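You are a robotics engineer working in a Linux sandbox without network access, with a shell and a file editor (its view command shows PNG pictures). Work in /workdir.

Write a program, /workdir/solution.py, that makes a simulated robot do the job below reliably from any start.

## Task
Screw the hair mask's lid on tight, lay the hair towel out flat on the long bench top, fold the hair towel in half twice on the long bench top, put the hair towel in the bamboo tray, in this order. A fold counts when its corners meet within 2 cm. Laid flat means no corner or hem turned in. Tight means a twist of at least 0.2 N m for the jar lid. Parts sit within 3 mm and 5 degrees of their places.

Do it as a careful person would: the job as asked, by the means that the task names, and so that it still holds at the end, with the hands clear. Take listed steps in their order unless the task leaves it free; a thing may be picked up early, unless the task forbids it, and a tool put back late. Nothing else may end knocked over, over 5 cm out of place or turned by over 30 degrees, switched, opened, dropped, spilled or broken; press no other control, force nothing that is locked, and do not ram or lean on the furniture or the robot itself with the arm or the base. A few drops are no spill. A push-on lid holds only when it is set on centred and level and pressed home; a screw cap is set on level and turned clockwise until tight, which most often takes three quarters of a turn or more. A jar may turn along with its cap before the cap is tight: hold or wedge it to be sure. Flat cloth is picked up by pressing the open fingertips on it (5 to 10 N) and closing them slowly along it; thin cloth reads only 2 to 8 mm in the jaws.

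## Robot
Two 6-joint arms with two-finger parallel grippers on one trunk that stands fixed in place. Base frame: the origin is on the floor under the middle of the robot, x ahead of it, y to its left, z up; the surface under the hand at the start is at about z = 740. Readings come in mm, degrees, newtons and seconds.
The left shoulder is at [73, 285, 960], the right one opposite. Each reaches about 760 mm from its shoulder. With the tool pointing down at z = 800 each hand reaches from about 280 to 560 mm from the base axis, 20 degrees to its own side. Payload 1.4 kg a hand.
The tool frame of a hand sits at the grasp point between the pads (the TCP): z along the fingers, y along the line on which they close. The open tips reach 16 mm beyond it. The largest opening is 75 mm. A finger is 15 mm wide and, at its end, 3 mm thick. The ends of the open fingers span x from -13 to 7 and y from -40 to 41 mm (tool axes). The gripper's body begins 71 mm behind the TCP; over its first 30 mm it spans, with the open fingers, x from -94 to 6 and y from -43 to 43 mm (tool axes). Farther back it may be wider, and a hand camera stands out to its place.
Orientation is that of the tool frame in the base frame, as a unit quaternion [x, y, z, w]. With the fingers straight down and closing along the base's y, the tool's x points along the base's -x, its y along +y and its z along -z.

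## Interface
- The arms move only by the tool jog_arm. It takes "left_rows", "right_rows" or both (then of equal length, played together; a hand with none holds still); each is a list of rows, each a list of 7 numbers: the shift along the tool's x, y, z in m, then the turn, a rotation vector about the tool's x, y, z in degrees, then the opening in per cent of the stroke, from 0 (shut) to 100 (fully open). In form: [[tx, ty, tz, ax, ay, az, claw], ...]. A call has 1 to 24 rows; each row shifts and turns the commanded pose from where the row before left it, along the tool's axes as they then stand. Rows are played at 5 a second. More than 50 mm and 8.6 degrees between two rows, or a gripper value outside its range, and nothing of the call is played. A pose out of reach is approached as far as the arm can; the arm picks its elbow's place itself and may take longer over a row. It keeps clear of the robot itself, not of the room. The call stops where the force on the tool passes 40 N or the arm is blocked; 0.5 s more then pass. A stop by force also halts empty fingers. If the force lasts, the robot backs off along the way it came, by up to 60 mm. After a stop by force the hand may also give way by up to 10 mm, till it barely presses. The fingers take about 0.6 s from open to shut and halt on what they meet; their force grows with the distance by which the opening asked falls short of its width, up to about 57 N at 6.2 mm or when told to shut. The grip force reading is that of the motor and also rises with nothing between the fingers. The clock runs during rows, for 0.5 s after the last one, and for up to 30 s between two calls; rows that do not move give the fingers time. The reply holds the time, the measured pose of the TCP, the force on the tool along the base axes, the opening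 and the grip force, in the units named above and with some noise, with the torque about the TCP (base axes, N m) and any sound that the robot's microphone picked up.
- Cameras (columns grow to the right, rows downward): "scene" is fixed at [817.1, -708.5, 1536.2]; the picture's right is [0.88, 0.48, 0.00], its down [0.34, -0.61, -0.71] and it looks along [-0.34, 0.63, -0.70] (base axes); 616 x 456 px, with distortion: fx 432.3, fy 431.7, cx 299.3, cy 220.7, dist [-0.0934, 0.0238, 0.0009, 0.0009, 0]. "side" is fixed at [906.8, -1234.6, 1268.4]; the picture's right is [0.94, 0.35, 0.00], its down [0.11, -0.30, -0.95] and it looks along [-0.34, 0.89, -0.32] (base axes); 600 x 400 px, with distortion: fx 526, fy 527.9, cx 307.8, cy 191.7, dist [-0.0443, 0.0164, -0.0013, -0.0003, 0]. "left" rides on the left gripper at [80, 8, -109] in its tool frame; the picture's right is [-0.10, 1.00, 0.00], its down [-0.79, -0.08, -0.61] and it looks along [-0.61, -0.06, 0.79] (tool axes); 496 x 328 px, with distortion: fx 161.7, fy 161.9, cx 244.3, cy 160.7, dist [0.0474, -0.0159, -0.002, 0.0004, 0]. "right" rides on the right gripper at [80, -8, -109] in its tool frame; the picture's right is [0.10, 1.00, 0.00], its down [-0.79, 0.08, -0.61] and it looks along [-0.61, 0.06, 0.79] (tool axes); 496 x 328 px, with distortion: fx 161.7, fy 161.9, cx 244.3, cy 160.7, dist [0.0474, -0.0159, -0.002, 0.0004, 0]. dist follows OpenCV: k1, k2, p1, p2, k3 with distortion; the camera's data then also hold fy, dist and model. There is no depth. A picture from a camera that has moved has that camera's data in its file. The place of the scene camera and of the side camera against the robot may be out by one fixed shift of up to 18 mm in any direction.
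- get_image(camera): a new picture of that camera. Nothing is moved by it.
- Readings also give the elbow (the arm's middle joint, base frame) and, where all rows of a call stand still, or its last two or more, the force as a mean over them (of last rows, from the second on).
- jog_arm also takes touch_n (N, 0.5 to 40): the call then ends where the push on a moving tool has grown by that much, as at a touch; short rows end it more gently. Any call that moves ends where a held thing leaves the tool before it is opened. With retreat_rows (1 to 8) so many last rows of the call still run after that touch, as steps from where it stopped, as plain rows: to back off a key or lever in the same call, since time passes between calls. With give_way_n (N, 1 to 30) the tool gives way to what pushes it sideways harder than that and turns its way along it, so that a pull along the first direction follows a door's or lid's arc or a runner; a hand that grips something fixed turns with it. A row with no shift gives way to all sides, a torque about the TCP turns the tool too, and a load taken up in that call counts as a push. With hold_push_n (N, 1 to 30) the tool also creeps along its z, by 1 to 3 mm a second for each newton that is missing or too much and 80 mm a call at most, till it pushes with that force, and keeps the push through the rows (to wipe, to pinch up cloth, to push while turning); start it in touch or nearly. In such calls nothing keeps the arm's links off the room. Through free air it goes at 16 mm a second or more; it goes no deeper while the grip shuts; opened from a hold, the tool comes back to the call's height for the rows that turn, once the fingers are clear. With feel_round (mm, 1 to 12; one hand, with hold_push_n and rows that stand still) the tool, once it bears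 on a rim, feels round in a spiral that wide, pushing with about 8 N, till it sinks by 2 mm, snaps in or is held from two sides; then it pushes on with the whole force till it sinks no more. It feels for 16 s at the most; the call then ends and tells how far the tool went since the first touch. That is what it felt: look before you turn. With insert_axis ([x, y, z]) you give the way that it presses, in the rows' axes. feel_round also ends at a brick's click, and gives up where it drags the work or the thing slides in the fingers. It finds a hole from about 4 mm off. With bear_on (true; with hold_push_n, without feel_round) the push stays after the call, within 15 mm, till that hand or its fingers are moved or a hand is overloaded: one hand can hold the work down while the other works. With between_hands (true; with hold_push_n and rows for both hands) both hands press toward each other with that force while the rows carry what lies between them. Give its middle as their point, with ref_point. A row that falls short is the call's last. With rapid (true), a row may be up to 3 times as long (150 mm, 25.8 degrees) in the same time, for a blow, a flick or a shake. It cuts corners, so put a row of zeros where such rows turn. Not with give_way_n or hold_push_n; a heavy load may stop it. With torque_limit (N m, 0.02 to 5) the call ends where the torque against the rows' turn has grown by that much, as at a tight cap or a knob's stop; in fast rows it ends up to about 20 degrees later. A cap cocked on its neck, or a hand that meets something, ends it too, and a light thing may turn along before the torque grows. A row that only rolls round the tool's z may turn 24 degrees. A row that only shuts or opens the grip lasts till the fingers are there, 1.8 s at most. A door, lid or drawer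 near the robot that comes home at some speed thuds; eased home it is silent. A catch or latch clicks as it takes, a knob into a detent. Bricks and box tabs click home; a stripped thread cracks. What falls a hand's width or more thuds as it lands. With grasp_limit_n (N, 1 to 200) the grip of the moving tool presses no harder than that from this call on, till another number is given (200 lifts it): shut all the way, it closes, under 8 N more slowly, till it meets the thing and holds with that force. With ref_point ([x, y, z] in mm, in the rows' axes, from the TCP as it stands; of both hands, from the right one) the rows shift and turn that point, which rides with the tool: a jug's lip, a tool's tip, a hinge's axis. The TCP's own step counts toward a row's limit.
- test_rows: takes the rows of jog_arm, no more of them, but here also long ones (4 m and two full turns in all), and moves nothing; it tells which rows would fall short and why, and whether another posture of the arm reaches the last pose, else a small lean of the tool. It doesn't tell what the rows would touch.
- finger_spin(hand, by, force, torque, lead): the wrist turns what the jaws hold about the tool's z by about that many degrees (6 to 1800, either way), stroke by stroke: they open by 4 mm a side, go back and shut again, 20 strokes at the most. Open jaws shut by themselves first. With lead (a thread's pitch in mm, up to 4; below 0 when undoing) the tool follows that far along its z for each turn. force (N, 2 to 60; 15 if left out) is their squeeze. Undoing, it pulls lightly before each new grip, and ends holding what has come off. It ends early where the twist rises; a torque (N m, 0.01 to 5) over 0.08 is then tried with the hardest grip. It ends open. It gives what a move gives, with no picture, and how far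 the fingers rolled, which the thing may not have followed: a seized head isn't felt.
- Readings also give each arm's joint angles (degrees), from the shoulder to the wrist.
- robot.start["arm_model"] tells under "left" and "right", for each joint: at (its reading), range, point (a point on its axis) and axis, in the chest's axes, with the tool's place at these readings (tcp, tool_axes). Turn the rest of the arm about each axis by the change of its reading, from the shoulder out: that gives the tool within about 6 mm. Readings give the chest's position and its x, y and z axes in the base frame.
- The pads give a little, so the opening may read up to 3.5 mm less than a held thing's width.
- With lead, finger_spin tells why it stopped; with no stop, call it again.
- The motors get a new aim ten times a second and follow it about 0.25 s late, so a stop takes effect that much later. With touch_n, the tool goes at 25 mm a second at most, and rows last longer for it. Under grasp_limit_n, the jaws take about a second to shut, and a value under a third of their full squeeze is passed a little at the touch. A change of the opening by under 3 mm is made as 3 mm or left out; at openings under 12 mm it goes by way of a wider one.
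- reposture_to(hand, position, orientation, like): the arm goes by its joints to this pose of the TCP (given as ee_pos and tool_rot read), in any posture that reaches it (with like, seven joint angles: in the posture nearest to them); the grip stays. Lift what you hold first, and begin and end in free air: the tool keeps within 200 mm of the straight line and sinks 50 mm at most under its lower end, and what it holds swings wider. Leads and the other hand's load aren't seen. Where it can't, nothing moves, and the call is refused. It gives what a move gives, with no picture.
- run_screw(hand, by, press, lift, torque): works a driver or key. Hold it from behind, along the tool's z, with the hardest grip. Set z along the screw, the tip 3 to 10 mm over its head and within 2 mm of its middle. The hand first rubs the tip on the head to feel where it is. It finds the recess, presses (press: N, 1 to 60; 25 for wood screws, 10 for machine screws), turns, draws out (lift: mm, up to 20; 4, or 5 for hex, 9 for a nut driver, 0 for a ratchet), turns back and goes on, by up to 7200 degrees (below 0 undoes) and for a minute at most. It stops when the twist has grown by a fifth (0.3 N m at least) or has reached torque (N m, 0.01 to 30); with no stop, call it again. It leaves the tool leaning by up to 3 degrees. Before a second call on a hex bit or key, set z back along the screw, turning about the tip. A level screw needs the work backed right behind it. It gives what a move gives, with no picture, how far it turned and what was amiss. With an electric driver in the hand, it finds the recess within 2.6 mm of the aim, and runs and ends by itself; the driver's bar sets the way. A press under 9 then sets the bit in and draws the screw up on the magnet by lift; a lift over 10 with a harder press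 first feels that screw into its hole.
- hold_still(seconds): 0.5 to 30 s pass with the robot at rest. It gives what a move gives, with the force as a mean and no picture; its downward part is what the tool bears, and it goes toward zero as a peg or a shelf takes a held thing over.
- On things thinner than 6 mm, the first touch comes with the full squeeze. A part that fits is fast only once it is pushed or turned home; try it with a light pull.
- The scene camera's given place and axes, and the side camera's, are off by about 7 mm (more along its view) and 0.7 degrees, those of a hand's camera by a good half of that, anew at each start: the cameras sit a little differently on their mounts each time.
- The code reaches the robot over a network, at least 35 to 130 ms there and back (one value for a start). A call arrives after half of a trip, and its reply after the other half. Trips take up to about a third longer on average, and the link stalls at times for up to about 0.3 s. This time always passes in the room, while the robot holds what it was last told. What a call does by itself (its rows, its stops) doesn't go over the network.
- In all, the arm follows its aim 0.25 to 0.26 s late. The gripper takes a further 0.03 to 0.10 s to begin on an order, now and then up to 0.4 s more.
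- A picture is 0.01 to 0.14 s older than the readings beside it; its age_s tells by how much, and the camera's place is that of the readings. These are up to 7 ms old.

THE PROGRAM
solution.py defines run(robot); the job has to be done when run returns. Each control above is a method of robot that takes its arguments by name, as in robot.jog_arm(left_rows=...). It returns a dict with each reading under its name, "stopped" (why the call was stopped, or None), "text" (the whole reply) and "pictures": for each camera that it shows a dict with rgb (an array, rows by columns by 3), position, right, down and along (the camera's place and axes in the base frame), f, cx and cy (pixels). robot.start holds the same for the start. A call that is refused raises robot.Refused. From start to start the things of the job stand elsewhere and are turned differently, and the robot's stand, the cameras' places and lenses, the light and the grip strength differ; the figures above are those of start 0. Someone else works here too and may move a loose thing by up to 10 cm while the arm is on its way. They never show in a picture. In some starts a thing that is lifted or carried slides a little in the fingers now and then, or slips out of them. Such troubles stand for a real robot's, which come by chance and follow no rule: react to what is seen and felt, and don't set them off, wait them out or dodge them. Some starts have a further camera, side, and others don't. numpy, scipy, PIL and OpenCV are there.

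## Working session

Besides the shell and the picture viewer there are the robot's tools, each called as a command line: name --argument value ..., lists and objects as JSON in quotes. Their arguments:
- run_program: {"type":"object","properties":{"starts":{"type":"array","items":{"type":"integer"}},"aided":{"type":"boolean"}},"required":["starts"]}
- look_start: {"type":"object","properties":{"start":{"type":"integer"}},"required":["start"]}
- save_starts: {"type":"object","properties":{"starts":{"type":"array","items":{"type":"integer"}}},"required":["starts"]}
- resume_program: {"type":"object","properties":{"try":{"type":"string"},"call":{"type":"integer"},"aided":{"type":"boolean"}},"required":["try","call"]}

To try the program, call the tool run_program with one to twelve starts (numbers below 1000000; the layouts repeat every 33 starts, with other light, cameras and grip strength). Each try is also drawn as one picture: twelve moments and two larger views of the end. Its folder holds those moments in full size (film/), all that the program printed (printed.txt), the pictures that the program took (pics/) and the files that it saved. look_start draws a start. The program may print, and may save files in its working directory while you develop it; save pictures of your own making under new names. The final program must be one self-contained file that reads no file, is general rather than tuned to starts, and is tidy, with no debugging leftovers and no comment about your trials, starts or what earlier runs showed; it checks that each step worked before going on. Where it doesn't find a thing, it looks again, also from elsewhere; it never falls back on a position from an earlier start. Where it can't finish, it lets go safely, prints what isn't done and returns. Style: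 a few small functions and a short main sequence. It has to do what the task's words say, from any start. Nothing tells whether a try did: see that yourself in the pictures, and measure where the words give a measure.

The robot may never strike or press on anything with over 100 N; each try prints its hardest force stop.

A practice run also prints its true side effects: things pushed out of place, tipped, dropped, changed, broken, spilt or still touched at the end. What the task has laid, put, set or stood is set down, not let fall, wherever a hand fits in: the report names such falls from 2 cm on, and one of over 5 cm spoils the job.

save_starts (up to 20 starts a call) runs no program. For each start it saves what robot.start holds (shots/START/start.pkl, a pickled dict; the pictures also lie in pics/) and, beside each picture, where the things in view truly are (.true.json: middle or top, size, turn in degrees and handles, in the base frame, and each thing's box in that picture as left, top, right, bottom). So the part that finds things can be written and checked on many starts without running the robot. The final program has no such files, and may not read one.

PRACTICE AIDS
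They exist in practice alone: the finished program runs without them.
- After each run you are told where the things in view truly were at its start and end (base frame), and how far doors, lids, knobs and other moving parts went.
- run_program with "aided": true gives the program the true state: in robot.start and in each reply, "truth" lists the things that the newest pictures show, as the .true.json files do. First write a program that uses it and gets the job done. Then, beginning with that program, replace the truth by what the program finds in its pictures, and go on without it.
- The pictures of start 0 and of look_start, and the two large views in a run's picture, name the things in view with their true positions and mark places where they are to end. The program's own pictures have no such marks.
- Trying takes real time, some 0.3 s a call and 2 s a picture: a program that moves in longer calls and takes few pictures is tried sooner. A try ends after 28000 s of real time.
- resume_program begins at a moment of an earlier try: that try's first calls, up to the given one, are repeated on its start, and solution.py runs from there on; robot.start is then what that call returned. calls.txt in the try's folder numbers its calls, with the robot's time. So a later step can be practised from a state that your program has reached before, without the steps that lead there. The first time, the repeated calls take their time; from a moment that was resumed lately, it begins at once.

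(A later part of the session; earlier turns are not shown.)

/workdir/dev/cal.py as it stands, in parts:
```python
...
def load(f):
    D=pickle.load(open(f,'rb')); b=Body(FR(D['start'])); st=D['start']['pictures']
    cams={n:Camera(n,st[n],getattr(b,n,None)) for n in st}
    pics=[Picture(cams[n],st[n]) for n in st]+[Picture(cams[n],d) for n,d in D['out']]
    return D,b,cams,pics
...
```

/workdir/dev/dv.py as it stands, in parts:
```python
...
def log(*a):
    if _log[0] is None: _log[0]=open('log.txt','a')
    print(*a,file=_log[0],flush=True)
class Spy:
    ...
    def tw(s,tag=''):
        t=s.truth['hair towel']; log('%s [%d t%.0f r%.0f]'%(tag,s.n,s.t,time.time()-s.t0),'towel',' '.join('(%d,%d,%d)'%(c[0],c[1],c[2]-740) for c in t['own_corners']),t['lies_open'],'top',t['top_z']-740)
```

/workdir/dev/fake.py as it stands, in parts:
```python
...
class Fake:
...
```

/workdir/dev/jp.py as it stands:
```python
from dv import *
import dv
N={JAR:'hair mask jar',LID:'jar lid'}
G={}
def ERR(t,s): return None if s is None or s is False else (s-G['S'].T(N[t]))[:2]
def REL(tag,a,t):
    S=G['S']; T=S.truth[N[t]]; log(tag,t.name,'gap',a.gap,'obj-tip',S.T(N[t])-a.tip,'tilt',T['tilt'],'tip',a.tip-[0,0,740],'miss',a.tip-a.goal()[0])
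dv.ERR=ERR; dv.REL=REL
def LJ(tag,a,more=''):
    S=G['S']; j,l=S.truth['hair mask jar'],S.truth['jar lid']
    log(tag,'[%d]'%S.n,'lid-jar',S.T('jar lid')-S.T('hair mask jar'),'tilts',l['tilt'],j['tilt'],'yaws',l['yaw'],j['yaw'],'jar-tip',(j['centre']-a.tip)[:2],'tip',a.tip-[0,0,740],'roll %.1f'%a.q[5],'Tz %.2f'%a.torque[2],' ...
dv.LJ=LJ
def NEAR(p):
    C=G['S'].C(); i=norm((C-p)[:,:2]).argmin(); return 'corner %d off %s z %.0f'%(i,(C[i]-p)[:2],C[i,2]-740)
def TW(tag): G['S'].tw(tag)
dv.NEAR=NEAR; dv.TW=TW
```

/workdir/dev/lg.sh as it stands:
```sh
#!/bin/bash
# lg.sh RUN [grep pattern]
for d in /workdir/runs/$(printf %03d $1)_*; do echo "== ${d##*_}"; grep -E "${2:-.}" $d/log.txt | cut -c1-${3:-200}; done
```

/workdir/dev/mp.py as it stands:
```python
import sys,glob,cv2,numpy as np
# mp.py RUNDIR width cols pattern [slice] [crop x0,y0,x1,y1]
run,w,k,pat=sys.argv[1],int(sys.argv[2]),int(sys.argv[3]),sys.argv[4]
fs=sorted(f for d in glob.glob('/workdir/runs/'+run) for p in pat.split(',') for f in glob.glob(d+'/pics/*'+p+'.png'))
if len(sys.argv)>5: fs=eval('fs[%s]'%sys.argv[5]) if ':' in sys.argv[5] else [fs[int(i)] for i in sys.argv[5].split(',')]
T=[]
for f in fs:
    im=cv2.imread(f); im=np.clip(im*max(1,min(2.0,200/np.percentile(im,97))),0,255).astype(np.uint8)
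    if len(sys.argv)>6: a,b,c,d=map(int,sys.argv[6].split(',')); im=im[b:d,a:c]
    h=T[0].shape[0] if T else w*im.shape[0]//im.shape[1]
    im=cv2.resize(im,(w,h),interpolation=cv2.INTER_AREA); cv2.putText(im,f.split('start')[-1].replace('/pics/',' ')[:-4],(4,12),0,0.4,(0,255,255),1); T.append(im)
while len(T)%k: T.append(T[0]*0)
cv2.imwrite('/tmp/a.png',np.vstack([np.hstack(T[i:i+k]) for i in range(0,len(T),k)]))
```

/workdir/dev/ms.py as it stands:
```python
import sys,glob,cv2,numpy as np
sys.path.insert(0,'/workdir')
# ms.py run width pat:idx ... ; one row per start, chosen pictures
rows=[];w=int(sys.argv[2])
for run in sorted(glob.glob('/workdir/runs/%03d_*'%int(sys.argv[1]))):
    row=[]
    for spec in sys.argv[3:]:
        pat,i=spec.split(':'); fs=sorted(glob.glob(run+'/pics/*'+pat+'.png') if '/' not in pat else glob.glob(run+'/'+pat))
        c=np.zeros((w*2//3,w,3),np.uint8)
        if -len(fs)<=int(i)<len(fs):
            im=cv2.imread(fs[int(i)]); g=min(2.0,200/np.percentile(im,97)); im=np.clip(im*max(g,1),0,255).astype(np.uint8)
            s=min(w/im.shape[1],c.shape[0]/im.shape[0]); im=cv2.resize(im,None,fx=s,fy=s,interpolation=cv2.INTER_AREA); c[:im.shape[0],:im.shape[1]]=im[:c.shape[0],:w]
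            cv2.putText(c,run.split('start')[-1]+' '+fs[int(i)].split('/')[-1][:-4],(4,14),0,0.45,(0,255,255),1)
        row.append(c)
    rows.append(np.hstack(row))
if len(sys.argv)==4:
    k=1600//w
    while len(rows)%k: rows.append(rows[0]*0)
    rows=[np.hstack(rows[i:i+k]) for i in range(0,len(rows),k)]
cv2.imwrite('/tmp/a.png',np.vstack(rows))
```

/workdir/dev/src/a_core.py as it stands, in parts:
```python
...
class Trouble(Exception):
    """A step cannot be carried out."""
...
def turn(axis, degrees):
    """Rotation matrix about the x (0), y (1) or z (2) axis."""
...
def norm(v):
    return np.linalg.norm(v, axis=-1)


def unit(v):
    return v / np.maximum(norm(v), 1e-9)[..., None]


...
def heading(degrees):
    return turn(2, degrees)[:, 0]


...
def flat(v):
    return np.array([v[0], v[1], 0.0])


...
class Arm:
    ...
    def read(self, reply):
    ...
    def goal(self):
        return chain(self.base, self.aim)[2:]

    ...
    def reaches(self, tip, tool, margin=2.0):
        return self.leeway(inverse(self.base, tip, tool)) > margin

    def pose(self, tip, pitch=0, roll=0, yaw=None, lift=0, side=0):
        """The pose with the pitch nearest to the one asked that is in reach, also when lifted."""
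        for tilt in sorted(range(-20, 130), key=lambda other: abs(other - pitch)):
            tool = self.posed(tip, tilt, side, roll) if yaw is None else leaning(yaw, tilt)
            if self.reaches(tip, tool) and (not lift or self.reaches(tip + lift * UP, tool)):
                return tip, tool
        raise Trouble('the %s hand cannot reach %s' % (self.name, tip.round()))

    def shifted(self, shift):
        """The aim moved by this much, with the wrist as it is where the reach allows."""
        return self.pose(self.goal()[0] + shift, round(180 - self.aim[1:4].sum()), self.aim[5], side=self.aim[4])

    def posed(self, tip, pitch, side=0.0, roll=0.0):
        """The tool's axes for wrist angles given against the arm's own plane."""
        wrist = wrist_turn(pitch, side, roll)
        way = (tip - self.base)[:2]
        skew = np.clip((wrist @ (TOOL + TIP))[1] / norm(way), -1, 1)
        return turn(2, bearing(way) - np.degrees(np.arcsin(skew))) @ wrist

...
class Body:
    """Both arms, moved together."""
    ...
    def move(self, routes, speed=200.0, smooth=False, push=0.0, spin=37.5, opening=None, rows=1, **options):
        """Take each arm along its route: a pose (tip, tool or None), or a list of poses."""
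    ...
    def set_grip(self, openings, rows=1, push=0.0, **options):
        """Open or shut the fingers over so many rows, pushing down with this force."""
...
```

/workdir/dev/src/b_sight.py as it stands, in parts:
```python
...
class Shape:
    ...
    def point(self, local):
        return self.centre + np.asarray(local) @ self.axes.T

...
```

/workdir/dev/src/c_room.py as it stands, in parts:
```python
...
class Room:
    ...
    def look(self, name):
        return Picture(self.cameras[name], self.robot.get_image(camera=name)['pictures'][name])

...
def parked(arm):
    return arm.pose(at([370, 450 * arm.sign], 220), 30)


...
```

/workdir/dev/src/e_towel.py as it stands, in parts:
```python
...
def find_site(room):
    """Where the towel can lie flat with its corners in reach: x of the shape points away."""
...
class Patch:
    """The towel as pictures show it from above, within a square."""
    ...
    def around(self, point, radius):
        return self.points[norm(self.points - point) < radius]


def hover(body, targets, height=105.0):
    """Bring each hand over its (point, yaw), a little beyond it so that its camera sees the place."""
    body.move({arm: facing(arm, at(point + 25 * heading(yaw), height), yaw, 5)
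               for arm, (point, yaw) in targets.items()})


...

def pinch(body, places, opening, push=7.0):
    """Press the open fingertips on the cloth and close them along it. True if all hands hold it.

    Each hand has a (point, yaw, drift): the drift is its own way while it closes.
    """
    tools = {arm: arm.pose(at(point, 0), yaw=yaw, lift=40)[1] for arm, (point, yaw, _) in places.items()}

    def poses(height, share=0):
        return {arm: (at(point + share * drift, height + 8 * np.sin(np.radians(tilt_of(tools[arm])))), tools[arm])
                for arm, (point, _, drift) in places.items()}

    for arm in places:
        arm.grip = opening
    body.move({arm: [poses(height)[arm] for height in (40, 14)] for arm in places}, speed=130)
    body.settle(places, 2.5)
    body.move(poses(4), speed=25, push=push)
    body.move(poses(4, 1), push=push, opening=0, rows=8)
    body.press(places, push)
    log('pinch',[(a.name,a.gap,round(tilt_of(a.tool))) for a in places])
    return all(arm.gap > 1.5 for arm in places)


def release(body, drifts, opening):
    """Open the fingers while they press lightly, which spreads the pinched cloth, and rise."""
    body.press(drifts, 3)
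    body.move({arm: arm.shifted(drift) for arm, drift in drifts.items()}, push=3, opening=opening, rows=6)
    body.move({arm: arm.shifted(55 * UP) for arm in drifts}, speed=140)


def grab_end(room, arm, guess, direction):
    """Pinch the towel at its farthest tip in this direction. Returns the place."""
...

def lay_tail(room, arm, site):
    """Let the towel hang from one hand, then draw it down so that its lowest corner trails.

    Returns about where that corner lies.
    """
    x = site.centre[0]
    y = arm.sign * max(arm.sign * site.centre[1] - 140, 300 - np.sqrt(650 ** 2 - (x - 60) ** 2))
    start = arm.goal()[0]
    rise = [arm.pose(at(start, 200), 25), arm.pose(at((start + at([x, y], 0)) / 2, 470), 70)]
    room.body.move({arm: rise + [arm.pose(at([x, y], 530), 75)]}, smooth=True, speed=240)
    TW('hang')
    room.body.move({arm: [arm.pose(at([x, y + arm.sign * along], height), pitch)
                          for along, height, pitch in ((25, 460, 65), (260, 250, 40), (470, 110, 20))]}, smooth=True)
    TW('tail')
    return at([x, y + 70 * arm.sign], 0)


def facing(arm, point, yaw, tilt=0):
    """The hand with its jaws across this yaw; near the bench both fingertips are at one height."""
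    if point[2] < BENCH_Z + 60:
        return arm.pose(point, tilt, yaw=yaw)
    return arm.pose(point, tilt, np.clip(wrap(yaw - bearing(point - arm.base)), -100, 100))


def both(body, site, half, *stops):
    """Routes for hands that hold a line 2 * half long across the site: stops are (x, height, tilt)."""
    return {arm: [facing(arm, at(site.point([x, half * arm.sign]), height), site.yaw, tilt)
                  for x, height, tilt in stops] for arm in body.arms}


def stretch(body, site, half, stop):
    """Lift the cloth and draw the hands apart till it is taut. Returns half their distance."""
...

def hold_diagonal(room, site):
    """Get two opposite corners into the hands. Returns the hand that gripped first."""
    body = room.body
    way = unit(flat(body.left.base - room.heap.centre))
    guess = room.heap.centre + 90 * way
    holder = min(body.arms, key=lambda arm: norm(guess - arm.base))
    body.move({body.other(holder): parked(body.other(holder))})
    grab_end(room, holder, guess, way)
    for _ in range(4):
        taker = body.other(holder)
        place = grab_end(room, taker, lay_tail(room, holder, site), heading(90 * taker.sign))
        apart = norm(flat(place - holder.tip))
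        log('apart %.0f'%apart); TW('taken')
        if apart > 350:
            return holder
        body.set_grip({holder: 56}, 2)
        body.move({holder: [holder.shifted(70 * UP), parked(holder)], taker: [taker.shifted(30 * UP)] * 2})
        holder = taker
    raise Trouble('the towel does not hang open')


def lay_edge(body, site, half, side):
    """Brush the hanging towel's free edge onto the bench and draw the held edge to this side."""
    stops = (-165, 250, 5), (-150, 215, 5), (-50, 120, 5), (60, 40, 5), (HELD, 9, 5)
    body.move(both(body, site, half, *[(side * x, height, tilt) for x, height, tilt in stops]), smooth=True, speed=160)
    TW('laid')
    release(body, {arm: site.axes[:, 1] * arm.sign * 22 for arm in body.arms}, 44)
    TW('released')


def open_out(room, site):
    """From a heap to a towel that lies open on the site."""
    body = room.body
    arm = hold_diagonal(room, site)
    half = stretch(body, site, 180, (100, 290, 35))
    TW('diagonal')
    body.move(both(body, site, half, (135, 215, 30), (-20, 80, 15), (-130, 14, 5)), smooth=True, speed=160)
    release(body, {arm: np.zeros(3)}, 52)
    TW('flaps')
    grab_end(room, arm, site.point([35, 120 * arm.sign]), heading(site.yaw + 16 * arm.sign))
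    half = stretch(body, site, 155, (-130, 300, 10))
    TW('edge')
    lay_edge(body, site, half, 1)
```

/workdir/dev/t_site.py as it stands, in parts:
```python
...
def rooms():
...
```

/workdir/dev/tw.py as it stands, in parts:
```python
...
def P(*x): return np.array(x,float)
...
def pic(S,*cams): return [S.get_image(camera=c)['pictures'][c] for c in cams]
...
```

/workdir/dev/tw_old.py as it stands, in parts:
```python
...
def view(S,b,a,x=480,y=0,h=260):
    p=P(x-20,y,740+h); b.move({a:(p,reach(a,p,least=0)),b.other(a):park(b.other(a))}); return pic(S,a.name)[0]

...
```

```bash
cd /workdir; dev/lg.sh 26 . 210; ls runs/026_start14 runs/026_start14/film; ls runs/026_start14/pics
```

```text
== start13
site [ 540. -130.  740.] 10
end right [ 540.3 -273.7] [ 565.4 -292.7] corner 0 off [18.7 11.7] z 3
end right [ 543.4 -274.7] [ 566.6 -295.2] corner 0 off [15.6 12.7] z 3
pinch [('right', 9.7, 4)]
hang [14 t22 r37] towel (538,23,515) (554,44,467) (613,30,219) (542,23,231) 0.12 top 584.0
tail [16 t28 r51] towel (543,-435,101) (553,-407,46) (625,-210,3) (565,-226,27) 0.3 top 163.0
end left [ 646. -264.] [ 637.5 -286.5] corner 2 off [-21.  54.] z 3
ERROR body.move({arm: facing(arm, at(point + 25 * heading(yaw), height), yaw, 5) File "/workdir/dev/src/e_towel.py", line 142, in facing File "/workdir/dev/src/a_core.py", line 170, in pose dv.Trouble: the left
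== start14
site [480. -50. 740.] 20
end right [ 629.2 -233.3] [ 634.6 -265.4] corner 0 off [10.8 -5.7] z 12
end right [ 628.6 -233.4] [ 634.2 -265. ] corner 0 off [11.4 -5.6] z 12
   STOP 32 stopped in row 5 (right hand): the held thing left the tool; the commanded pose 
pinch [('right', 8.8, 19)]
hang [35 t52 r69] towel (485,99,505) (458,152,400) (567,95,119) (417,122,175) 0.12 top 552.0
tail [37 t58 r84] towel (469,-360,94) (558,-270,19) (565,-17,3) (407,-142,5) 0.51 top 135.0
end left [552. -24.] [540.9 -51.2] corner 2 off [13.  7.] z 3
end left [552.9 -25.2] [545.7 -54.3] corner 2 off [12.1  8.2] z 3
pinch [('left', 3.6, 26)]
apart 328
taken [45 t75 r116] towel (470,-360,95) (562,-261,25) (547,-41,1) (408,-142,10) 0.5 top 135.0
hang [48 t83 r132] towel (452,-194,47) (496,-148,129) (494,-196,488) (485,-168,290) 0.1 top 512.0
tail [50 t89 r151] towel (440,-164,3) (516,7,3) (462,277,90) (430,164,17) 0.55 top 117.0
end right [ 440. -162.] [ 450.8 -131.7] corner 0 off [ 0. -1.] z 3
end right [ 440.8 -159.7] [ 451.5 -130. ] corner 0 off [-0.8 -3.3] z 3
pinch [('right', 6.2, 1)]
apart 412
taken [60 t107 r184] towel (432,-142,2) (516,7,3) (463,278,90) (430,164,17) 0.5 top 117.0
   stretch 192 192.0999359345313 [3.2, 5.6]
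   stretch 204 203.03913961507783 [3.2, 5.6]
   stretch 216 214.1208654516013 [3.2, 5.6]
   stretch 228 223.8304125612338 [3.2, 5.6]
   stretch 240 231.07467938954187 [3.2, 5.7]
   stretch 252 236.7082465940601 [3.2, 5.9]
diagonal [67 t117 r212] towel (642,-239,270) (640,-106,117) (478,198,270) (501,70,125) 0.2 top 298.0
flaps [71 t126 r244] towel (419,-316,9) (590,-134,14) (279,136,3) (469,61,3) 0.6 top 31.0
end left [465.8  58.7] [439.4  40.6] corner 3 off [3.2 2.3] z 3
end left [465.4  56.6] [438.7  38.9] corner 3 off [3.6 4.4] z 3
pinch [('left', 4.3, 1)]
   stretch 167 165.23798856275684 [4.3, 5.6]
   stretch 179 173.30449350101975 [4.3, 5.7]
   stretch 191 175.83573011004623 [4.3, 5.9]
edge [84 t149 r331] towel (403,-265,293) (400,-88,159) (204,107,157) (307,81,290) 0.23 top 317.0
laid [85 t154 r343] towel (630,-179,1) (481,-58,3) (348,172,7) (539,162,4) 0.44 top 31.0
released [88 t158 r353] towel (638,-212,3) (482,-55,3) (348,172,7) (545,200,6) 0.46 top 29.0
== start15
site [ 490. -120.  740.] 20
end right [ 525.7 -304.8] [ 546.8 -329.4] corner 0 off [35.3  6.8] z 3
end right [ 554.8 -305.4] [ 577.7 -328.4] corner 0 off [6.2 7.4] z 3
end right [ 543.7 -306.4] [ 567.1 -329.1] corner 0 off [17.3  8.4] z 3
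pinch [('right', 8.6, 5)]
hang [12 t27 r52] towel (481,40,517) (555,38,463) (529,3,192) (484,-15,224) 0.1 top 586.0
tail [14 t33 r67] towel (491,-426,93) (553,-496,9) (503,-222,7) (457,-257,3) 0.33 top 162.0
end left [ 522. -220.] [ 525.9 -246.2] corner 2 off [-19.  -2.] z 7
end left [ 617.9 -262.2] [ 605.1 -292.7] corner 2 off [-114.9   40.2] z 7
ERROR body.move({arm: facing(arm, at(point + 25 * heading(yaw), height), yaw, 5) File "/workdir/dev/src/e_towel.py", line 142, in facing File "/workdir/dev/src/a_core.py", line 170, in pose dv.Trouble: the left
== start5
site [510. -80. 740.] 20
end right [ 585.3 -292.4] [ 607.4 -316. ] corner 0 off [15.7  7.4] z 4
pinch [('right', 9.0, 13)]
hang [9 t20 r39] towel (518,53,510) (548,80,425) (552,60,165) (505,-8,194) 0.11 top 567.0
tail [11 t26 r55] towel (502,-395,102) (553,-300,41) (578,-98,3) (508,-211,2) 0.3 top 150.0
end left [538. -98.] [ 541.8 -125. ] corner 2 off [40.  0.] z 3
end left [ 557.8 -105. ] [ 559.9 -134. ] corner 2 off [20.2  7. ] z 3
end left [ 587.9 -124. ] [ 573.  -154.1] corner 2 off [-9.9 26. ] z 3
end left [ 581.  -172.1] [ 567.  -203.5] corner 2 off [-3.  74.1] z 3
end left [ 589.  -229.5] [ 574.8 -259.5] corner 1 off [-36.  -70.5] z 41
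ERROR File "/workdir/dev/src/e_towel.py", line 197, in open_out File "/workdir/dev/src/e_towel.py", line 174, in hold_diagonal File "/workdir/dev/src/e_towel.py", line 118, in grab_end dv.Trouble: the towel cou
runs/026_start14:
calls.txt
film
film.png
log.txt
pics
printed.txt
solution.py

runs/026_start14/film:
00_0s.png
01_13s.png
02_23s.png
03_40s.png
04_52s.png
05_63s.png
06_83s.png
07_95s.png
08_113s.png
09_128s.png
10_154s.png
11_161s.png
000_left.json
000_left.png
000_right.json
000_right.png
000_scene.json
000_scene.png
000_side.json
000_side.png
002_left.json
002_left.png
003_right.json
003_right.png
005_left.json
005_left.png
006_right.json
006_right.png
009_left.json
009_left.png
010_right.json
010_right.png
014_left.json
014_left.png
015_right.json
015_right.png
017_left.json
017_left.png
019_right.json
019_right.png
021_left.json
021_left.png
022_right.json
022_right.png
024_left.json
024_left.png
025_right.json
025_right.png
026_scene.json
026_scene.png
027_side.json
027_side.png
031_right.json
031_right.png
033_right.json
033_right.png
047_left.json
047_left.png
050_left.json
050_left.png
064_right.json
064_right.png
066_right.json
066_right.png
090_left.json
090_left.png
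092_left.json
092_left.png
108_left.json
108_left.png
109_right.json
109_right.png
111_scene.json
111_scene.png
```

View /workdir/runs/026_start14/film.png

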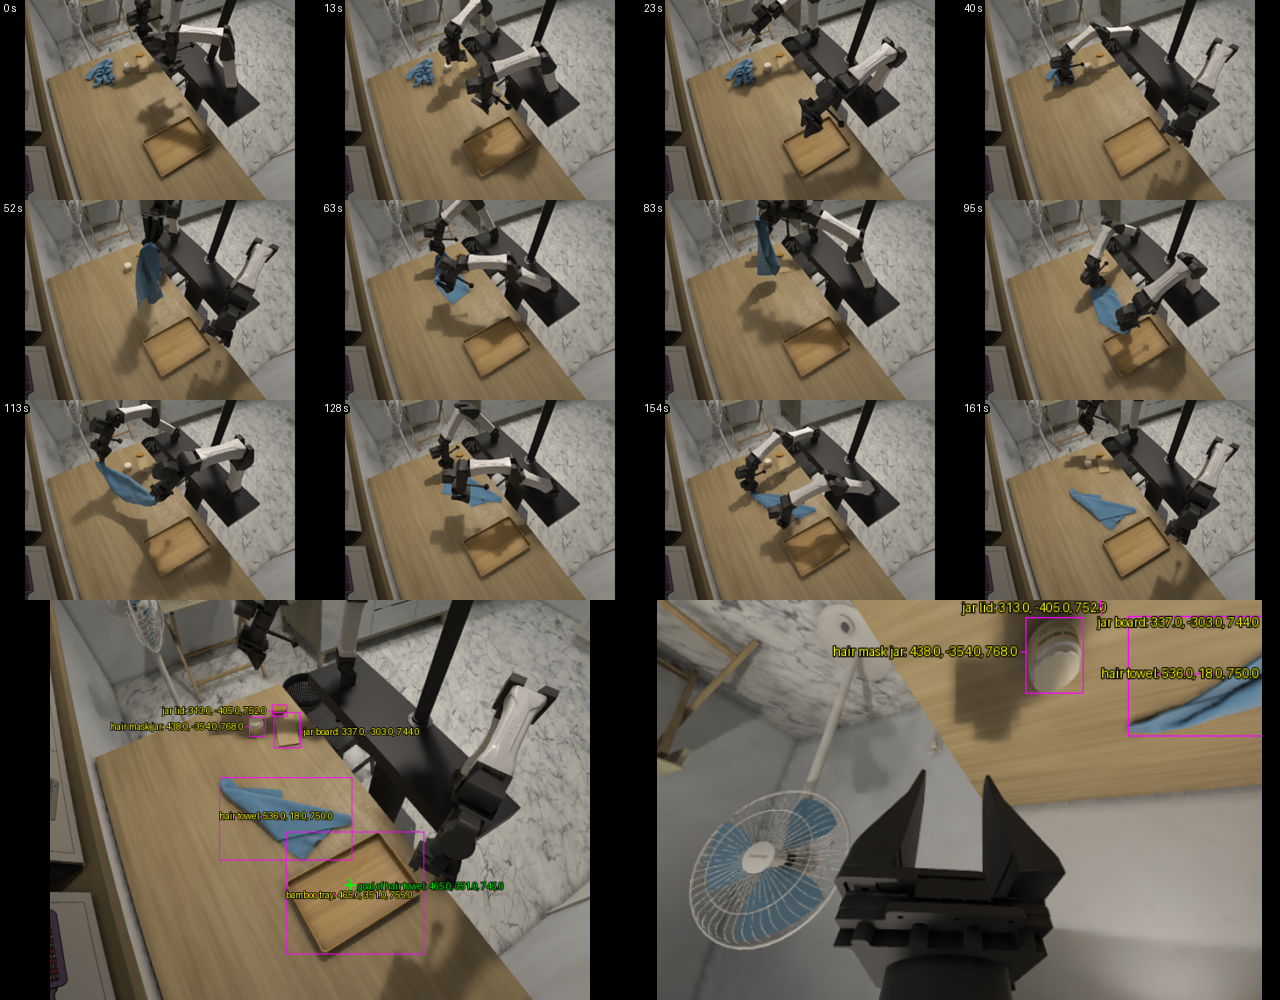

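```bash
cd /workdir; python dev/ms.py 26 400 scene:0 right:0; python - <<'E'
import json
d=json.load(open('/workdir/shots/13/pics/000_scene.true.json'))
for t in (d if isinstance(d,list) else d.get('things',d)):
    if 'towel' in str(t)[:80]: print(t)
E
ls shots | tr '\n' ' '
```

```text
{'name': 'hair towel', 'centre': [632.0, -355.0, 760.0], 'corners': [[543.0, -441.0, 757.0], [744.0, -372.0, 744.0], [686.0, -245.0, 758.0], [535.0, -277.0, 751.0]], 'top_z': 796.0, 'own_corners': [[559.0, -262.0, 743.0], [686.0, -261.0, 743.0], [757.0, -326.0, 752.0], [597.0, -461.0, 750.0]], 'lies_open': 0.28, 'box': [162, 151, 229, 209]}
{'name': 'towel basket', 'top': [472.0, 290.0, 745.0], 'size': [210.0, 320.0], 'yaw': -104.0}
0 1 10 11 12 13 14 15 16 17 18 19 2 20 21 22 23 24 25 26 27 28 29 3 30 31 32 33 34 35 36 37 38 39 4 5 6 7 8 9 
```

```bash
cd /workdir; python dev/mp.py 026_start14 700 2 090_left,092_left,064_right,047_left
```

```text
(no output)
```

View /tmp/a.png

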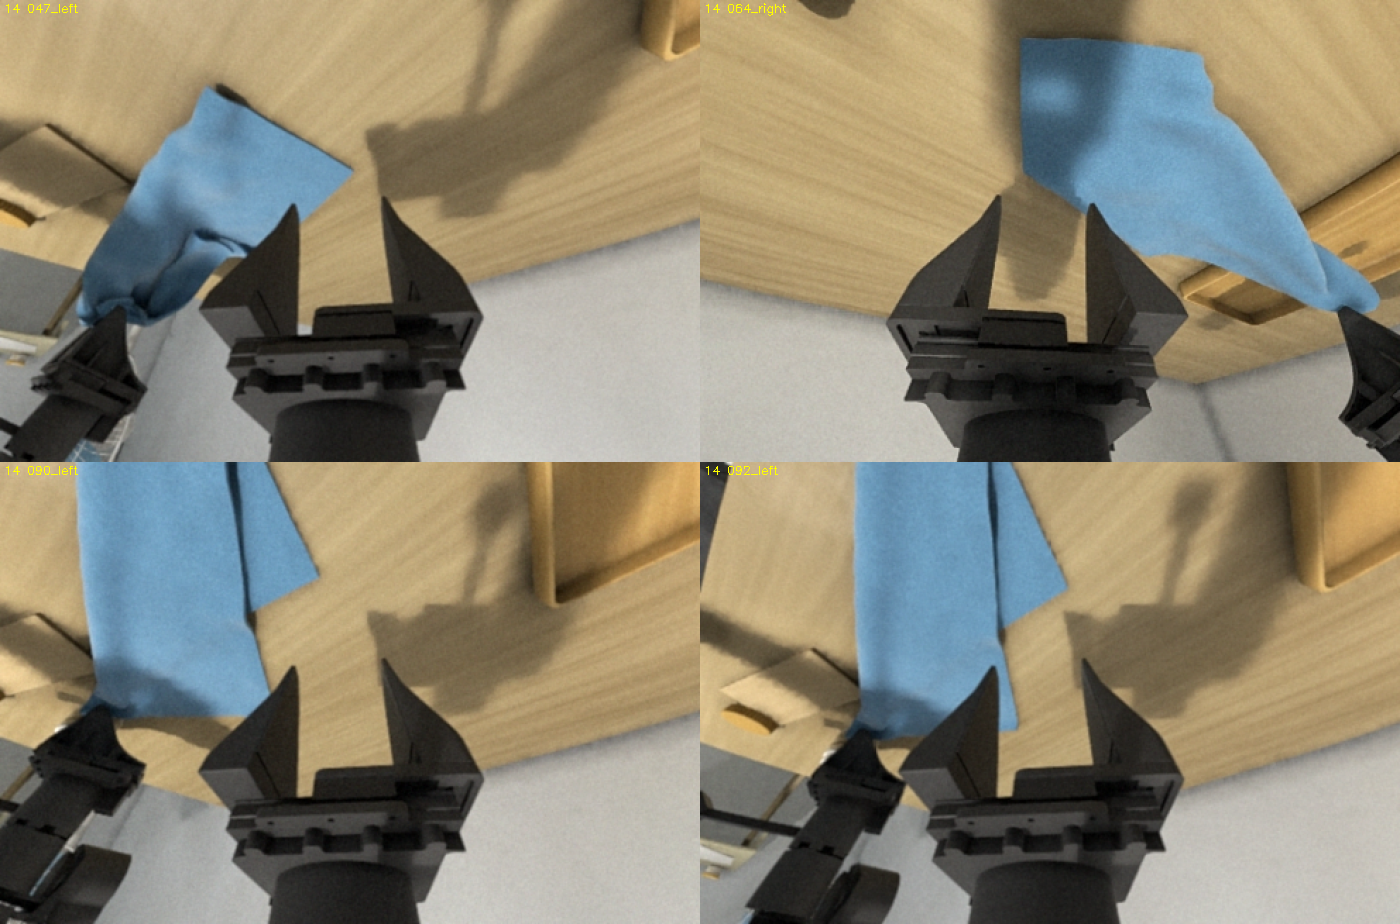

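```bash
cd /workdir; python - <<'E'
import re
s=open('dev/src/e_towel.py').read()
a=s.index('def hover('); b=s.index('def pinch(')
s=s[:a]+'''def view(arm, point, height=130.0):
    """The pose from which the hand's camera has this point in the middle of its free view."""
    for pitch in range(0, 66, 3):
        back, _, up = turn(1, -pitch) @ [-83, 0, 125]
        ahead = back + (height + up) * np.tan(np.radians(pitch + 12))
        tip = at(point - ahead * unit(flat(point - arm.base)), height)
        if arm.reaches(tip, arm.posed(tip, pitch)):
            break
    return arm.pose(tip, pitch)


def find_end(room, arm, guess, direction):
    """A place for a pinch just inside the towel's farthest tip in this direction, or None."""
    for _ in range(5):
        arm.grip = 56
        room.body.move({arm: view(arm, guess)})
        patch = Patch(room, [room.look(arm.name)], guess, 200)
        if not len(patch.points):
            return None
        tip = patch.tip(direction)
        last, guess = guess, patch.around(tip, 50).mean(0)
        log('end',arm.name,tip[:2],guess[:2],NEAR(tip))
        if norm(flat(guess - last)) < 20:
            return guess
    return None


'''+s[b:]
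a=s.index('def lay_tail('); b=s.index('def facing(')
s=s[:a]+'''def lay_tail(room, arm, site):
    """Let the towel hang from one hand, then draw it down so that its lowest corner trails.

    Returns the tip of that corner, as the other hand sees it.
    """
    body, other = room.body, room.body.other(arm)
    x = site.centre[0] - 20
    y = arm.sign * max(arm.sign * site.centre[1] - 160, 300 - np.sqrt(650 ** 2 - (x - 60) ** 2))
    start = arm.goal()[0]
    rise = [arm.pose(at(start, 200), 25), arm.pose(at((start + at([x, y], 0)) / 2, 470), 70)]
    body.move({arm: rise + [arm.pose(at([x, y], 530), 75)]}, smooth=True, speed=240)
    TW('hang')
    body.move({arm: [arm.pose(at([x, y + arm.sign * along], height), pitch)
                     for along, height, pitch in ((20, 465, 65), (250, 250, 40), (490, 65, 15))]}, smooth=True)
    TW('tail')
    middle = at([x, y + 80 * arm.sign], 0)
    body.move({other: view(other, middle, 220)})
    return Patch(room, [room.look(other.name)], middle, 300).tip(heading(90 * other.sign))


'''+s[b:]
a=s.index('def hold_diagonal('); b=s.index('def lay_edge(')
s=s[:a]+'''def hold_diagonal(room, site):
    """Get two opposite corners into the hands: the lowest point of a hanging towel is a corner."""
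    body = room.body
    way = unit(flat(body.left.base - room.heap.centre))
    tip = room.heap.centre + 120 * way
    for hanging in range(5):
        holder = min(body.arms, key=lambda arm: norm(tip - arm.base))
        taker = body.other(holder)
        body.move({taker: parked(taker)})
        grab_end(room, holder, tip - 30 * way, way)
        tip, way = lay_tail(room, holder, site), heading(90 * taker.sign)
        log('tip',tip[:2],NEAR(tip),'apart %.0f'%norm(flat(tip - holder.tip)))
        if hanging and norm(flat(tip - holder.tip)) > 400:
            grab_end(room, taker, tip - 30 * way, way)
            return
        body.set_grip({holder: 56}, 3)
        body.move({holder: holder.shifted(80 * UP)})
    raise Trouble('the towel does not hang open')


'''+s[b:]
a=s.index('def open_out(')
s=s[:a]+'''def lay_flaps(room, site):
    body = room.body
    half = stretch(body, site, 190, (100, 290, 35))
    TW('diagonal')
    body.move(both(body, site, half, (135, 215, 30), (-20, 80, 15), (-130, 14, 5)), smooth=True, speed=160)
    TW('flaps')
'''
open('dev/src/e_towel.py','w').write(s)
E
cat > solution.py <<'E'
import sys; sys.path.insert(0,'/workdir/dev')
from tw import *
@guard
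def run(S,room,b):
    room.places[JAR]=P(250,-560,740); site=find_site(room); log('site',site.centre,site.yaw)
    hold_diagonal(room,site); lay_flaps(room,site); log('FLAPS',S.n); pic(S,'left','right','scene')
    release(b,{a:np.zeros(3) for a in b.arms},52)
    b.move({a:view(a,site.point([-10,110*a.sign]),200) for a in b.arms}); pic(S,'left','right'); S.tw('released')
E
cat > dev/t_dry2.py <<'E'
import sys; sys.path.insert(0,'/workdir/dev'); sys.path.insert(0,'/workdir')
import os; os.chdir('/tmp')
from fake import *; import dv,jp,t_site
dv.log=dv.TW=dv.NEAR=lambda *a:None
def fe(room,arm,g,d): room.body.move({arm:view(arm,g)}); return g
dv.find_end=fe
class FP:
    def __init__(s,room,p,c,h): s.c=c
    def tip(s,d): return s.c+60*d
dv.Patch=FP
for s,r in t_site.rooms():
    if len(sys.argv)>1 and str(s) not in sys.argv: continue
    F=Fake(pickle.load(open('/workdir/shots/13/start.pkl','rb'))); F.hold=4
    r.robot=F; r.body=Body(F); site=find_site(r); r.look=lambda n:None
    try: hold_diagonal(r,site); lay_flaps(r,site); print(s,site.centre[:2],site.yaw,round(F.t),end=' | ')
    except Trouble as e:
        import traceback; print('\n',s,site.centre[:2],site.yaw,e,[l.name+':%d'%l.lineno for l in traceback.extract_tb(e.__traceback__)][1:4])
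E
export OMP_NUM_THREADS=1 OPENBLAS_NUM_THREADS=1; cat dev/t_site.py; time python dev/t_dry2.py
```

```text
import sys; sys.path.insert(0,'/workdir/dev')
from dv import *; import json
class B: arms=[Arm('left'),Arm('right')]
def rooms():
  for s in range(33):
    T={}
    for k in (s,s+33):
      for f in glob.glob('/workdir/shots/%d/**/*.true.json'%k,recursive=True):
        for t in (lambda d:d if isinstance(d,list) else d['things'])(json.load(open(f))): T[t['name']]=t
    if 'bamboo tray' not in T: continue
    r=Room.__new__(Room); r.body=B
    r.bench=Shape(T['long bench top']['top'],T['long bench top']['yaw']+90,BENCH_SIZE)
    r.tray=Shape(T['bamboo tray']['centre'],T['bamboo tray']['yaw']+90,TRAY_SIZE); r.board=Shape(T['jar board']['centre'],T['jar board']['yaw'],BOARD_SIZE)
    c=np.array(T['hair towel']['corners'])[:,:2]; ce,sz,yw=cv2.minAreaRect(c.astype(np.float32)); r.heap=Shape(ce,yw,sz); r.places={}
    r.places[JAR]=r.free_spot(B.arms[1],[180,-600],JAR,55)
    yield s,r
if __name__=='__main__':
  for s,r in rooms():
    S=find_site(r); hem=S.outline(11)[0]
    print(s,S.centre[:2],S.yaw,'tray %.0f board %.0f jar %.0f'%(r.tray.outside(hem).min(),r.board.outside(hem).min(),norm(hem-r.places[JAR]).min()),r.places[JAR][:2],'far',np.array([norm((S.point([116,195*a.sign])-a.base)[:2]) for a in B.arms]).round(),'near',np.array([norm((S.point([-116,195*a.sign])-a.base)[:2]) for a in B.arms]).round())
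0 [490. -80.] 15 80 | 1 [ 490. -130.] 20 79 | 2 [540. -60.] 25 80 | 3 [ 510. -230.] 25 84 | 4 [ 480. -220.] 20 84 | 5 [510. -70.] 20 80 | 6 [ 490. -160.] 25 84 | 7 [ 530. -180.] 30 84 | 8 [ 460. -120.] 10 79 | 9 [ 530. -210.] 15 84 | 10 [450. 320.] -10 85 | 11 [ 500. -120.] 25 80 | 12 [ 540. -150.] 10 83 | 13 [ 540. -140.] 10 80 | 15 [ 490. -120.] 20 80 | 16 [ 500. -120.] 20 80 | 17 [ 440. -220.] 5 84 | 18 [ 440. -300.] 5 84 | 19 [ 500. -100.] 20 80 | 21 [500. -80.] 20 80 | 22 [ 470. -250.] 15 84 | 23 [490. -70.] 15 79 | 24 [ 490. -160.] 25 84 | 25 [ 460. -160.] 10 83 | 27 [ 450. -200.] 5 85 | 28 [ 500. -110.] 10 79 | 29 [ 470. -150.] 15 84 | 30 [ 490. -180.] 20 84 | 32 [ 490. -120.] 15 80 | 
real	1m9.028s
user	1m7.790s
sys	0m0.994s
```

run_program --starts '[13,15,5,14,7,1]' --aided true

```text
start 13: the program ran to its end; ended at 129 s after 80 calls; force stops 0; side effects: none; picture: runs/027_start13/film.png
truly, at the start (base frame, mm): hair mask jar middle [363.0, -487.0, 768.0], turned 156.0 degrees; jar lid middle [368.0, -353.0, 753.0], turned -7.0 degrees; hair towel middle [632.0, -355.0, 760.0], its own corners [[559.0, -262.0, 743.0], [686.0, -261.0, 743.0], [757.0, -326.0, 752.0], [597.0, -461.0, 750.0]], 28% lying open; long bench top top [635.0, 135.0, 740.0], turned -90.0 degrees; towel basket top [472.0, 290.0, 745.0], turned -104.0 degrees; jar board middle [343.0, -277.0, 744.0], turned -111.0 degrees; bamboo tray middle [472.0, 290.0, 755.0], turned -104.0 degrees
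truly, at the end (base frame, mm): hair mask jar middle [363.0, -487.0, 768.0], turned 156.0 degrees; jar lid middle [368.0, -354.0, 753.0], turned -7.0 degrees; hair towel middle [462.0, -123.0, 746.0], its own corners [[649.0, -267.0, 745.0], [413.0, -360.0, 765.0], [442.0, 45.0, 743.0], [453.0, 119.0, 743.0]], 74% lying open; long bench top top [635.0, 135.0, 740.0], turned -90.0 degrees; towel basket top [472.0, 290.0, 745.0], turned -104.0 degrees; jar board middle [343.0, -277.0, 744.0], turned -111.0 degrees; bamboo tray middle [472.0, 290.0, 755.0], turned -104.0 degrees

start 15: the program ran to its end; ended at 99 s after 58 calls; force stops 0; side effects: none; picture: runs/027_start15/film.png
truly, at the start (base frame, mm): hair mask jar middle [346.0, -397.0, 773.0], turned 82.0 degrees; jar lid middle [396.0, -480.0, 747.0], turned -69.0 degrees; hair towel middle [619.0, -406.0, 760.0], its own corners [[561.0, -298.0, 743.0], [685.0, -320.0, 743.0], [686.0, -334.0, 762.0], [594.0, -508.0, 743.0]], 28% lying open; long bench top top [635.0, 135.0, 740.0], turned -90.0 degrees; towel basket top [464.0, 283.0, 745.0], turned -72.0 degrees; bamboo tray middle [464.0, 283.0, 755.0], turned -72.0 degrees; jar board middle [326.0, -295.0, 744.0], turned -94.0 degrees
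truly, at the end (base frame, mm): hair mask jar middle [346.0, -397.0, 773.0], turned 82.0 degrees; jar lid middle [396.0, -480.0, 747.0], turned -69.0 degrees; hair towel middle [404.0, -156.0, 747.0], its own corners [[294.0, 34.0, 743.0], [478.0, 21.0, 743.0], [462.0, -397.0, 757.0], [550.0, -269.0, 745.0]], 54% lying open; long bench top top [635.0, 135.0, 740.0], turned -90.0 degrees; towel basket top [464.0, 283.0, 745.0], turned -72.0 degrees; jar board middle [326.0, -295.0, 744.0], turned -94.0 degrees; bamboo tray middle [464.0, 283.0, 755.0], turned -72.0 degrees

start 5: the program ran to its end; ended at 96 s after 51 calls; force stops 0; side effects: none; picture: runs/027_start5/film.png
truly, at the start (base frame, mm): hair mask jar middle [374.0, -342.0, 776.0], turned 74.0 degrees; jar lid middle [276.0, -288.0, 747.0], turned 75.0 degrees; hair towel middle [652.0, -396.0, 761.0], its own corners [[601.0, -285.0, 744.0], [724.0, -320.0, 743.0], [717.0, -341.0, 750.0], [602.0, -509.0, 743.0]], 28% lying open; long bench top top [635.0, 135.0, 740.0], turned -90.0 degrees; towel basket top [438.0, 315.0, 745.0], turned -77.0 degrees; jar board middle [371.0, -297.0, 744.0], turned -91.0 degrees; bamboo tray middle [438.0, 315.0, 755.0], turned -77.0 degrees
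truly, at the end (base frame, mm): hair mask jar middle [374.0, -342.0, 776.0], turned 74.0 degrees; jar lid middle [276.0, -288.0, 747.0], turned 75.0 degrees; hair towel middle [422.0, -118.0, 749.0], its own corners [[285.0, 96.0, 743.0], [537.0, 17.0, 743.0], [474.0, -317.0, 770.0], [516.0, -152.0, 744.0]], 53% lying open; long bench top top [635.0, 135.0, 740.0], turned -90.0 degrees; towel basket top [438.0, 315.0, 745.0], turned -77.0 degrees; jar board middle [371.0, -297.0, 744.0], turned -91.0 degrees; bamboo tray middle [438.0, 315.0, 755.0], turned -77.0 degrees

start 14: the program ran to its end; ended at 106 s after 56 calls; force stops 0; side effects: none; picture: runs/027_start14/film.png
truly, at the start (base frame, mm): hair mask jar middle [458.0, -315.0, 768.0], turned -129.0 degrees; jar lid middle [313.0, -405.0, 752.0], turned 141.0 degrees; hair towel middle [648.0, -372.0, 758.0], its own corners [[640.0, -239.0, 752.0], [741.0, -302.0, 743.0], [776.0, -395.0, 753.0], [557.0, -466.0, 743.0]], 34% lying open; long bench top top [635.0, 135.0, 740.0], turned -90.0 degrees; towel basket top [465.0, 351.0, 745.0], turned -91.0 degrees; jar board middle [337.0, -303.0, 744.0], turned -110.0 degrees
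truly, at the end (base frame, mm): hair mask jar middle [457.0, -369.0, 768.0], turned -113.0 degrees; jar lid middle [313.0, -405.0, 752.0], turned 141.0 degrees; hair towel middle [400.0, -71.0, 747.0], its own corners [[434.0, -319.0, 743.0], [555.0, -149.0, 750.0], [252.0, 137.0, 749.0], [507.0, 87.0, 743.0]], 60% lying open; long bench top top [635.0, 135.0, 740.0], turned -90.0 degrees; towel basket top [465.0, 351.0, 745.0], turned -91.0 degrees; jar board middle [337.0, -303.0, 744.0], turned -110.0 degrees; bamboo tray middle [465.0, 351.0, 755.0], turned -91.0 degrees

start 7: the program ran to its end; ended at 106 s after 54 calls; force stops 0; side effects: none; picture: runs/027_start7/film.png
truly, at the start (base frame, mm): hair mask jar middle [389.0, -421.0, 773.0], turned -7.0 degrees; jar lid middle [499.0, -373.0, 751.0], turned 109.0 degrees; hair towel middle [638.0, -408.0, 761.0], its own corners [[611.0, -291.0, 743.0], [724.0, -343.0, 743.0], [709.0, -355.0, 757.0], [580.0, -502.0, 743.0]], 27% lying open; long bench top top [685.0, 85.0, 740.0], turned -90.0 degrees; towel basket top [492.0, 235.0, 745.0], turned -90.0 degrees; jar board middle [412.0, -355.0, 744.0], turned -58.0 degrees; bamboo tray middle [492.0, 235.0, 755.0], turned -90.0 degrees
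truly, at the end (base frame, mm): hair mask jar middle [389.0, -422.0, 773.0], turned -7.0 degrees; jar lid middle [480.0, -333.0, 747.0], turned 155.0 degrees; hair towel middle [447.0, -198.0, 751.0], its own corners [[365.0, 13.0, 743.0], [451.0, -25.0, 743.0], [513.0, -398.0, 778.0], [526.0, -226.0, 743.0]], 48% lying open; long bench top top [685.0, 85.0, 740.0], turned -90.0 degrees; towel basket top [492.0, 235.0, 745.0], turned -90.0 degrees; jar board middle [412.0, -355.0, 744.0], turned -58.0 degrees; bamboo tray middle [492.0, 235.0, 755.0], turned -90.0 degrees

start 1: the program ran to its end; ended at 0 s after 0 calls; force stops 0; side effects: none; picture: runs/027_start1/film.png
truly, at the start (base frame, mm): hair mask jar middle [302.0, -440.0, 772.0], turned 41.0 degrees; jar lid middle [403.0, -113.0, 747.0], turned 52.0 degrees; hair towel middle [541.0, -325.0, 760.0], its own corners [[497.0, -207.0, 743.0], [612.0, -244.0, 743.0], [656.0, -294.0, 771.0], [501.0, -436.0, 743.0]], 31% lying open; long bench top top [635.0, 135.0, 740.0], turned -90.0 degrees; towel basket top [435.0, 290.0, 745.0], turned -82.0 degrees; jar board middle [324.0, -334.0, 744.0], turned -111.0 degrees; bamboo tray middle [435.0, 290.0, 755.0], turned -82.0 degrees
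truly, at the end (base frame, mm): hair mask jar middle [302.0, -440.0, 772.0], turned 41.0 degrees; jar lid middle [403.0, -113.0, 747.0], turned 52.0 degrees; hair towel middle [541.0, -325.0, 760.0], its own corners [[497.0, -207.0, 743.0], [612.0, -244.0, 743.0], [656.0, -294.0, 771.0], [501.0, -436.0, 743.0]], 31% lying open; long bench top top [635.0, 135.0, 740.0], turned -90.0 degrees; towel basket top [435.0, 290.0, 745.0], turned -82.0 degrees; jar board middle [324.0, -334.0, 744.0], turned -111.0 degrees; bamboo tray middle [435.0, 290.0, 755.0], turned -82.0 degrees
```

```bash
cd /workdir; dev/lg.sh 27 'tip|diag|flaps|ERROR|pinch|SHORT' 150 | grep -v '^end'; python dev/ms.py 27 400 left:-2 right:-2 left:-1 right:-1
```

```text
== start1
ERROR try: job(*boot(robot)) File "/workdir/dev/tw.py", line 16, in boot for n,c in room.cameras.items(): c.error,c.wood,c.light=D['cam'][n] KeyError:
== start13
pinch [('right', 9.7, 3)]
tip [ 550. -194.] corner 2 off [  3. -15.] z 3 apart 264
pinch [('right', 8.8, 2)]
tip [498. -68.] corner 1 off [-7. 15.] z 28 apart 388
pinch [('right', 3.9, 4)]
tip [530. -46.] corner 3 off [ 43. -85.] z 2 apart 410
pinch [('left', 4.4, 25)]
diagonal [70 t118 r220] towel (700,-248,94) (669,-312,264) (555,45,168) (618,118,194) 0.25 top 300.0
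flaps [71 t123 r229] towel (652,-266,5) (441,-348,6) (446,46,3) (448,102,3) 0.68 top 36.0
== start14
pinch [('right', 8.1, 19)]
tip [534.   2.] corner 2 off [-7. 12.] z 24 apart 390
pinch [('left', 6.2, 18)]
tip [ 522. -168.] corner 0 off [0. 0.] z 13 apart 450
pinch [('right', 4.0, 1)]
diagonal [46 t89 r210] towel (655,-221,292) (606,-109,96) (467,191,286) (550,102,109) 0.18 top 305.0
flaps [47 t94 r221] towel (445,-299,15) (561,-151,10) (266,105,24) (512,80,3) 0.55 top 37.0
== start15
pinch [('right', 9.6, 6)]
tip [ 540. -148.] corner 2 off [ 8. 17.] z 10 apart 308
pinch [('right', 3.4, 4)]
tip [414.   0.] corner 0 off [7. 9.] z 3 apart 450
pinch [('left', 3.4, 1)]
diagonal [48 t88 r169] towel (490,140,268) (550,52,159) (661,-268,276) (596,-211,112) 0.24 top 293.0
flaps [49 t92 r180] towel (289,51,2) (481,17,3) (451,-358,25) (552,-269,5) 0.5 top 31.0
== start5
pinch [('right', 8.4, 10)]
tip [528. -34.] corner 2 off [-9. 16.] z 14 apart 375
pinch [('right', 7.0, 7)]
tip [512.  26.] corner 0 off [-7.  8.] z 3 apart 434
pinch [('left', 8.1, 15)]
diagonal [41 t85 r186] towel (491,159,288) (570,66,121) (698,-228,294) (564,-146,109) 0.23 top 304.0
flaps [42 t90 r195] towel (293,71,28) (538,17,3) (488,-309,4) (515,-153,4) 0.47 top 39.0
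== start7
pinch [('right', 8.8, 12)]
tip [ 568. -124.] corner 2 off [1. 3.] z 3 apart 365
   SHORT 16 right row 1: the arm can't take that pose from this posture
pinch [('right', 4.4, 7)]
tip [472. -86.] corner 0 off [64. -2.] z 3 apart 410
pinch [('left', 6.5, 22)]
diagonal [44 t94 r198] towel (510,79,245) (571,48,203) (714,-275,274) (626,-155,131) 0.27 top 302.0
flaps [45 t98 r210] towel (350,-10,3) (451,-26,3) (514,-379,14) (530,-227,3) 0.43 top 40.0
```

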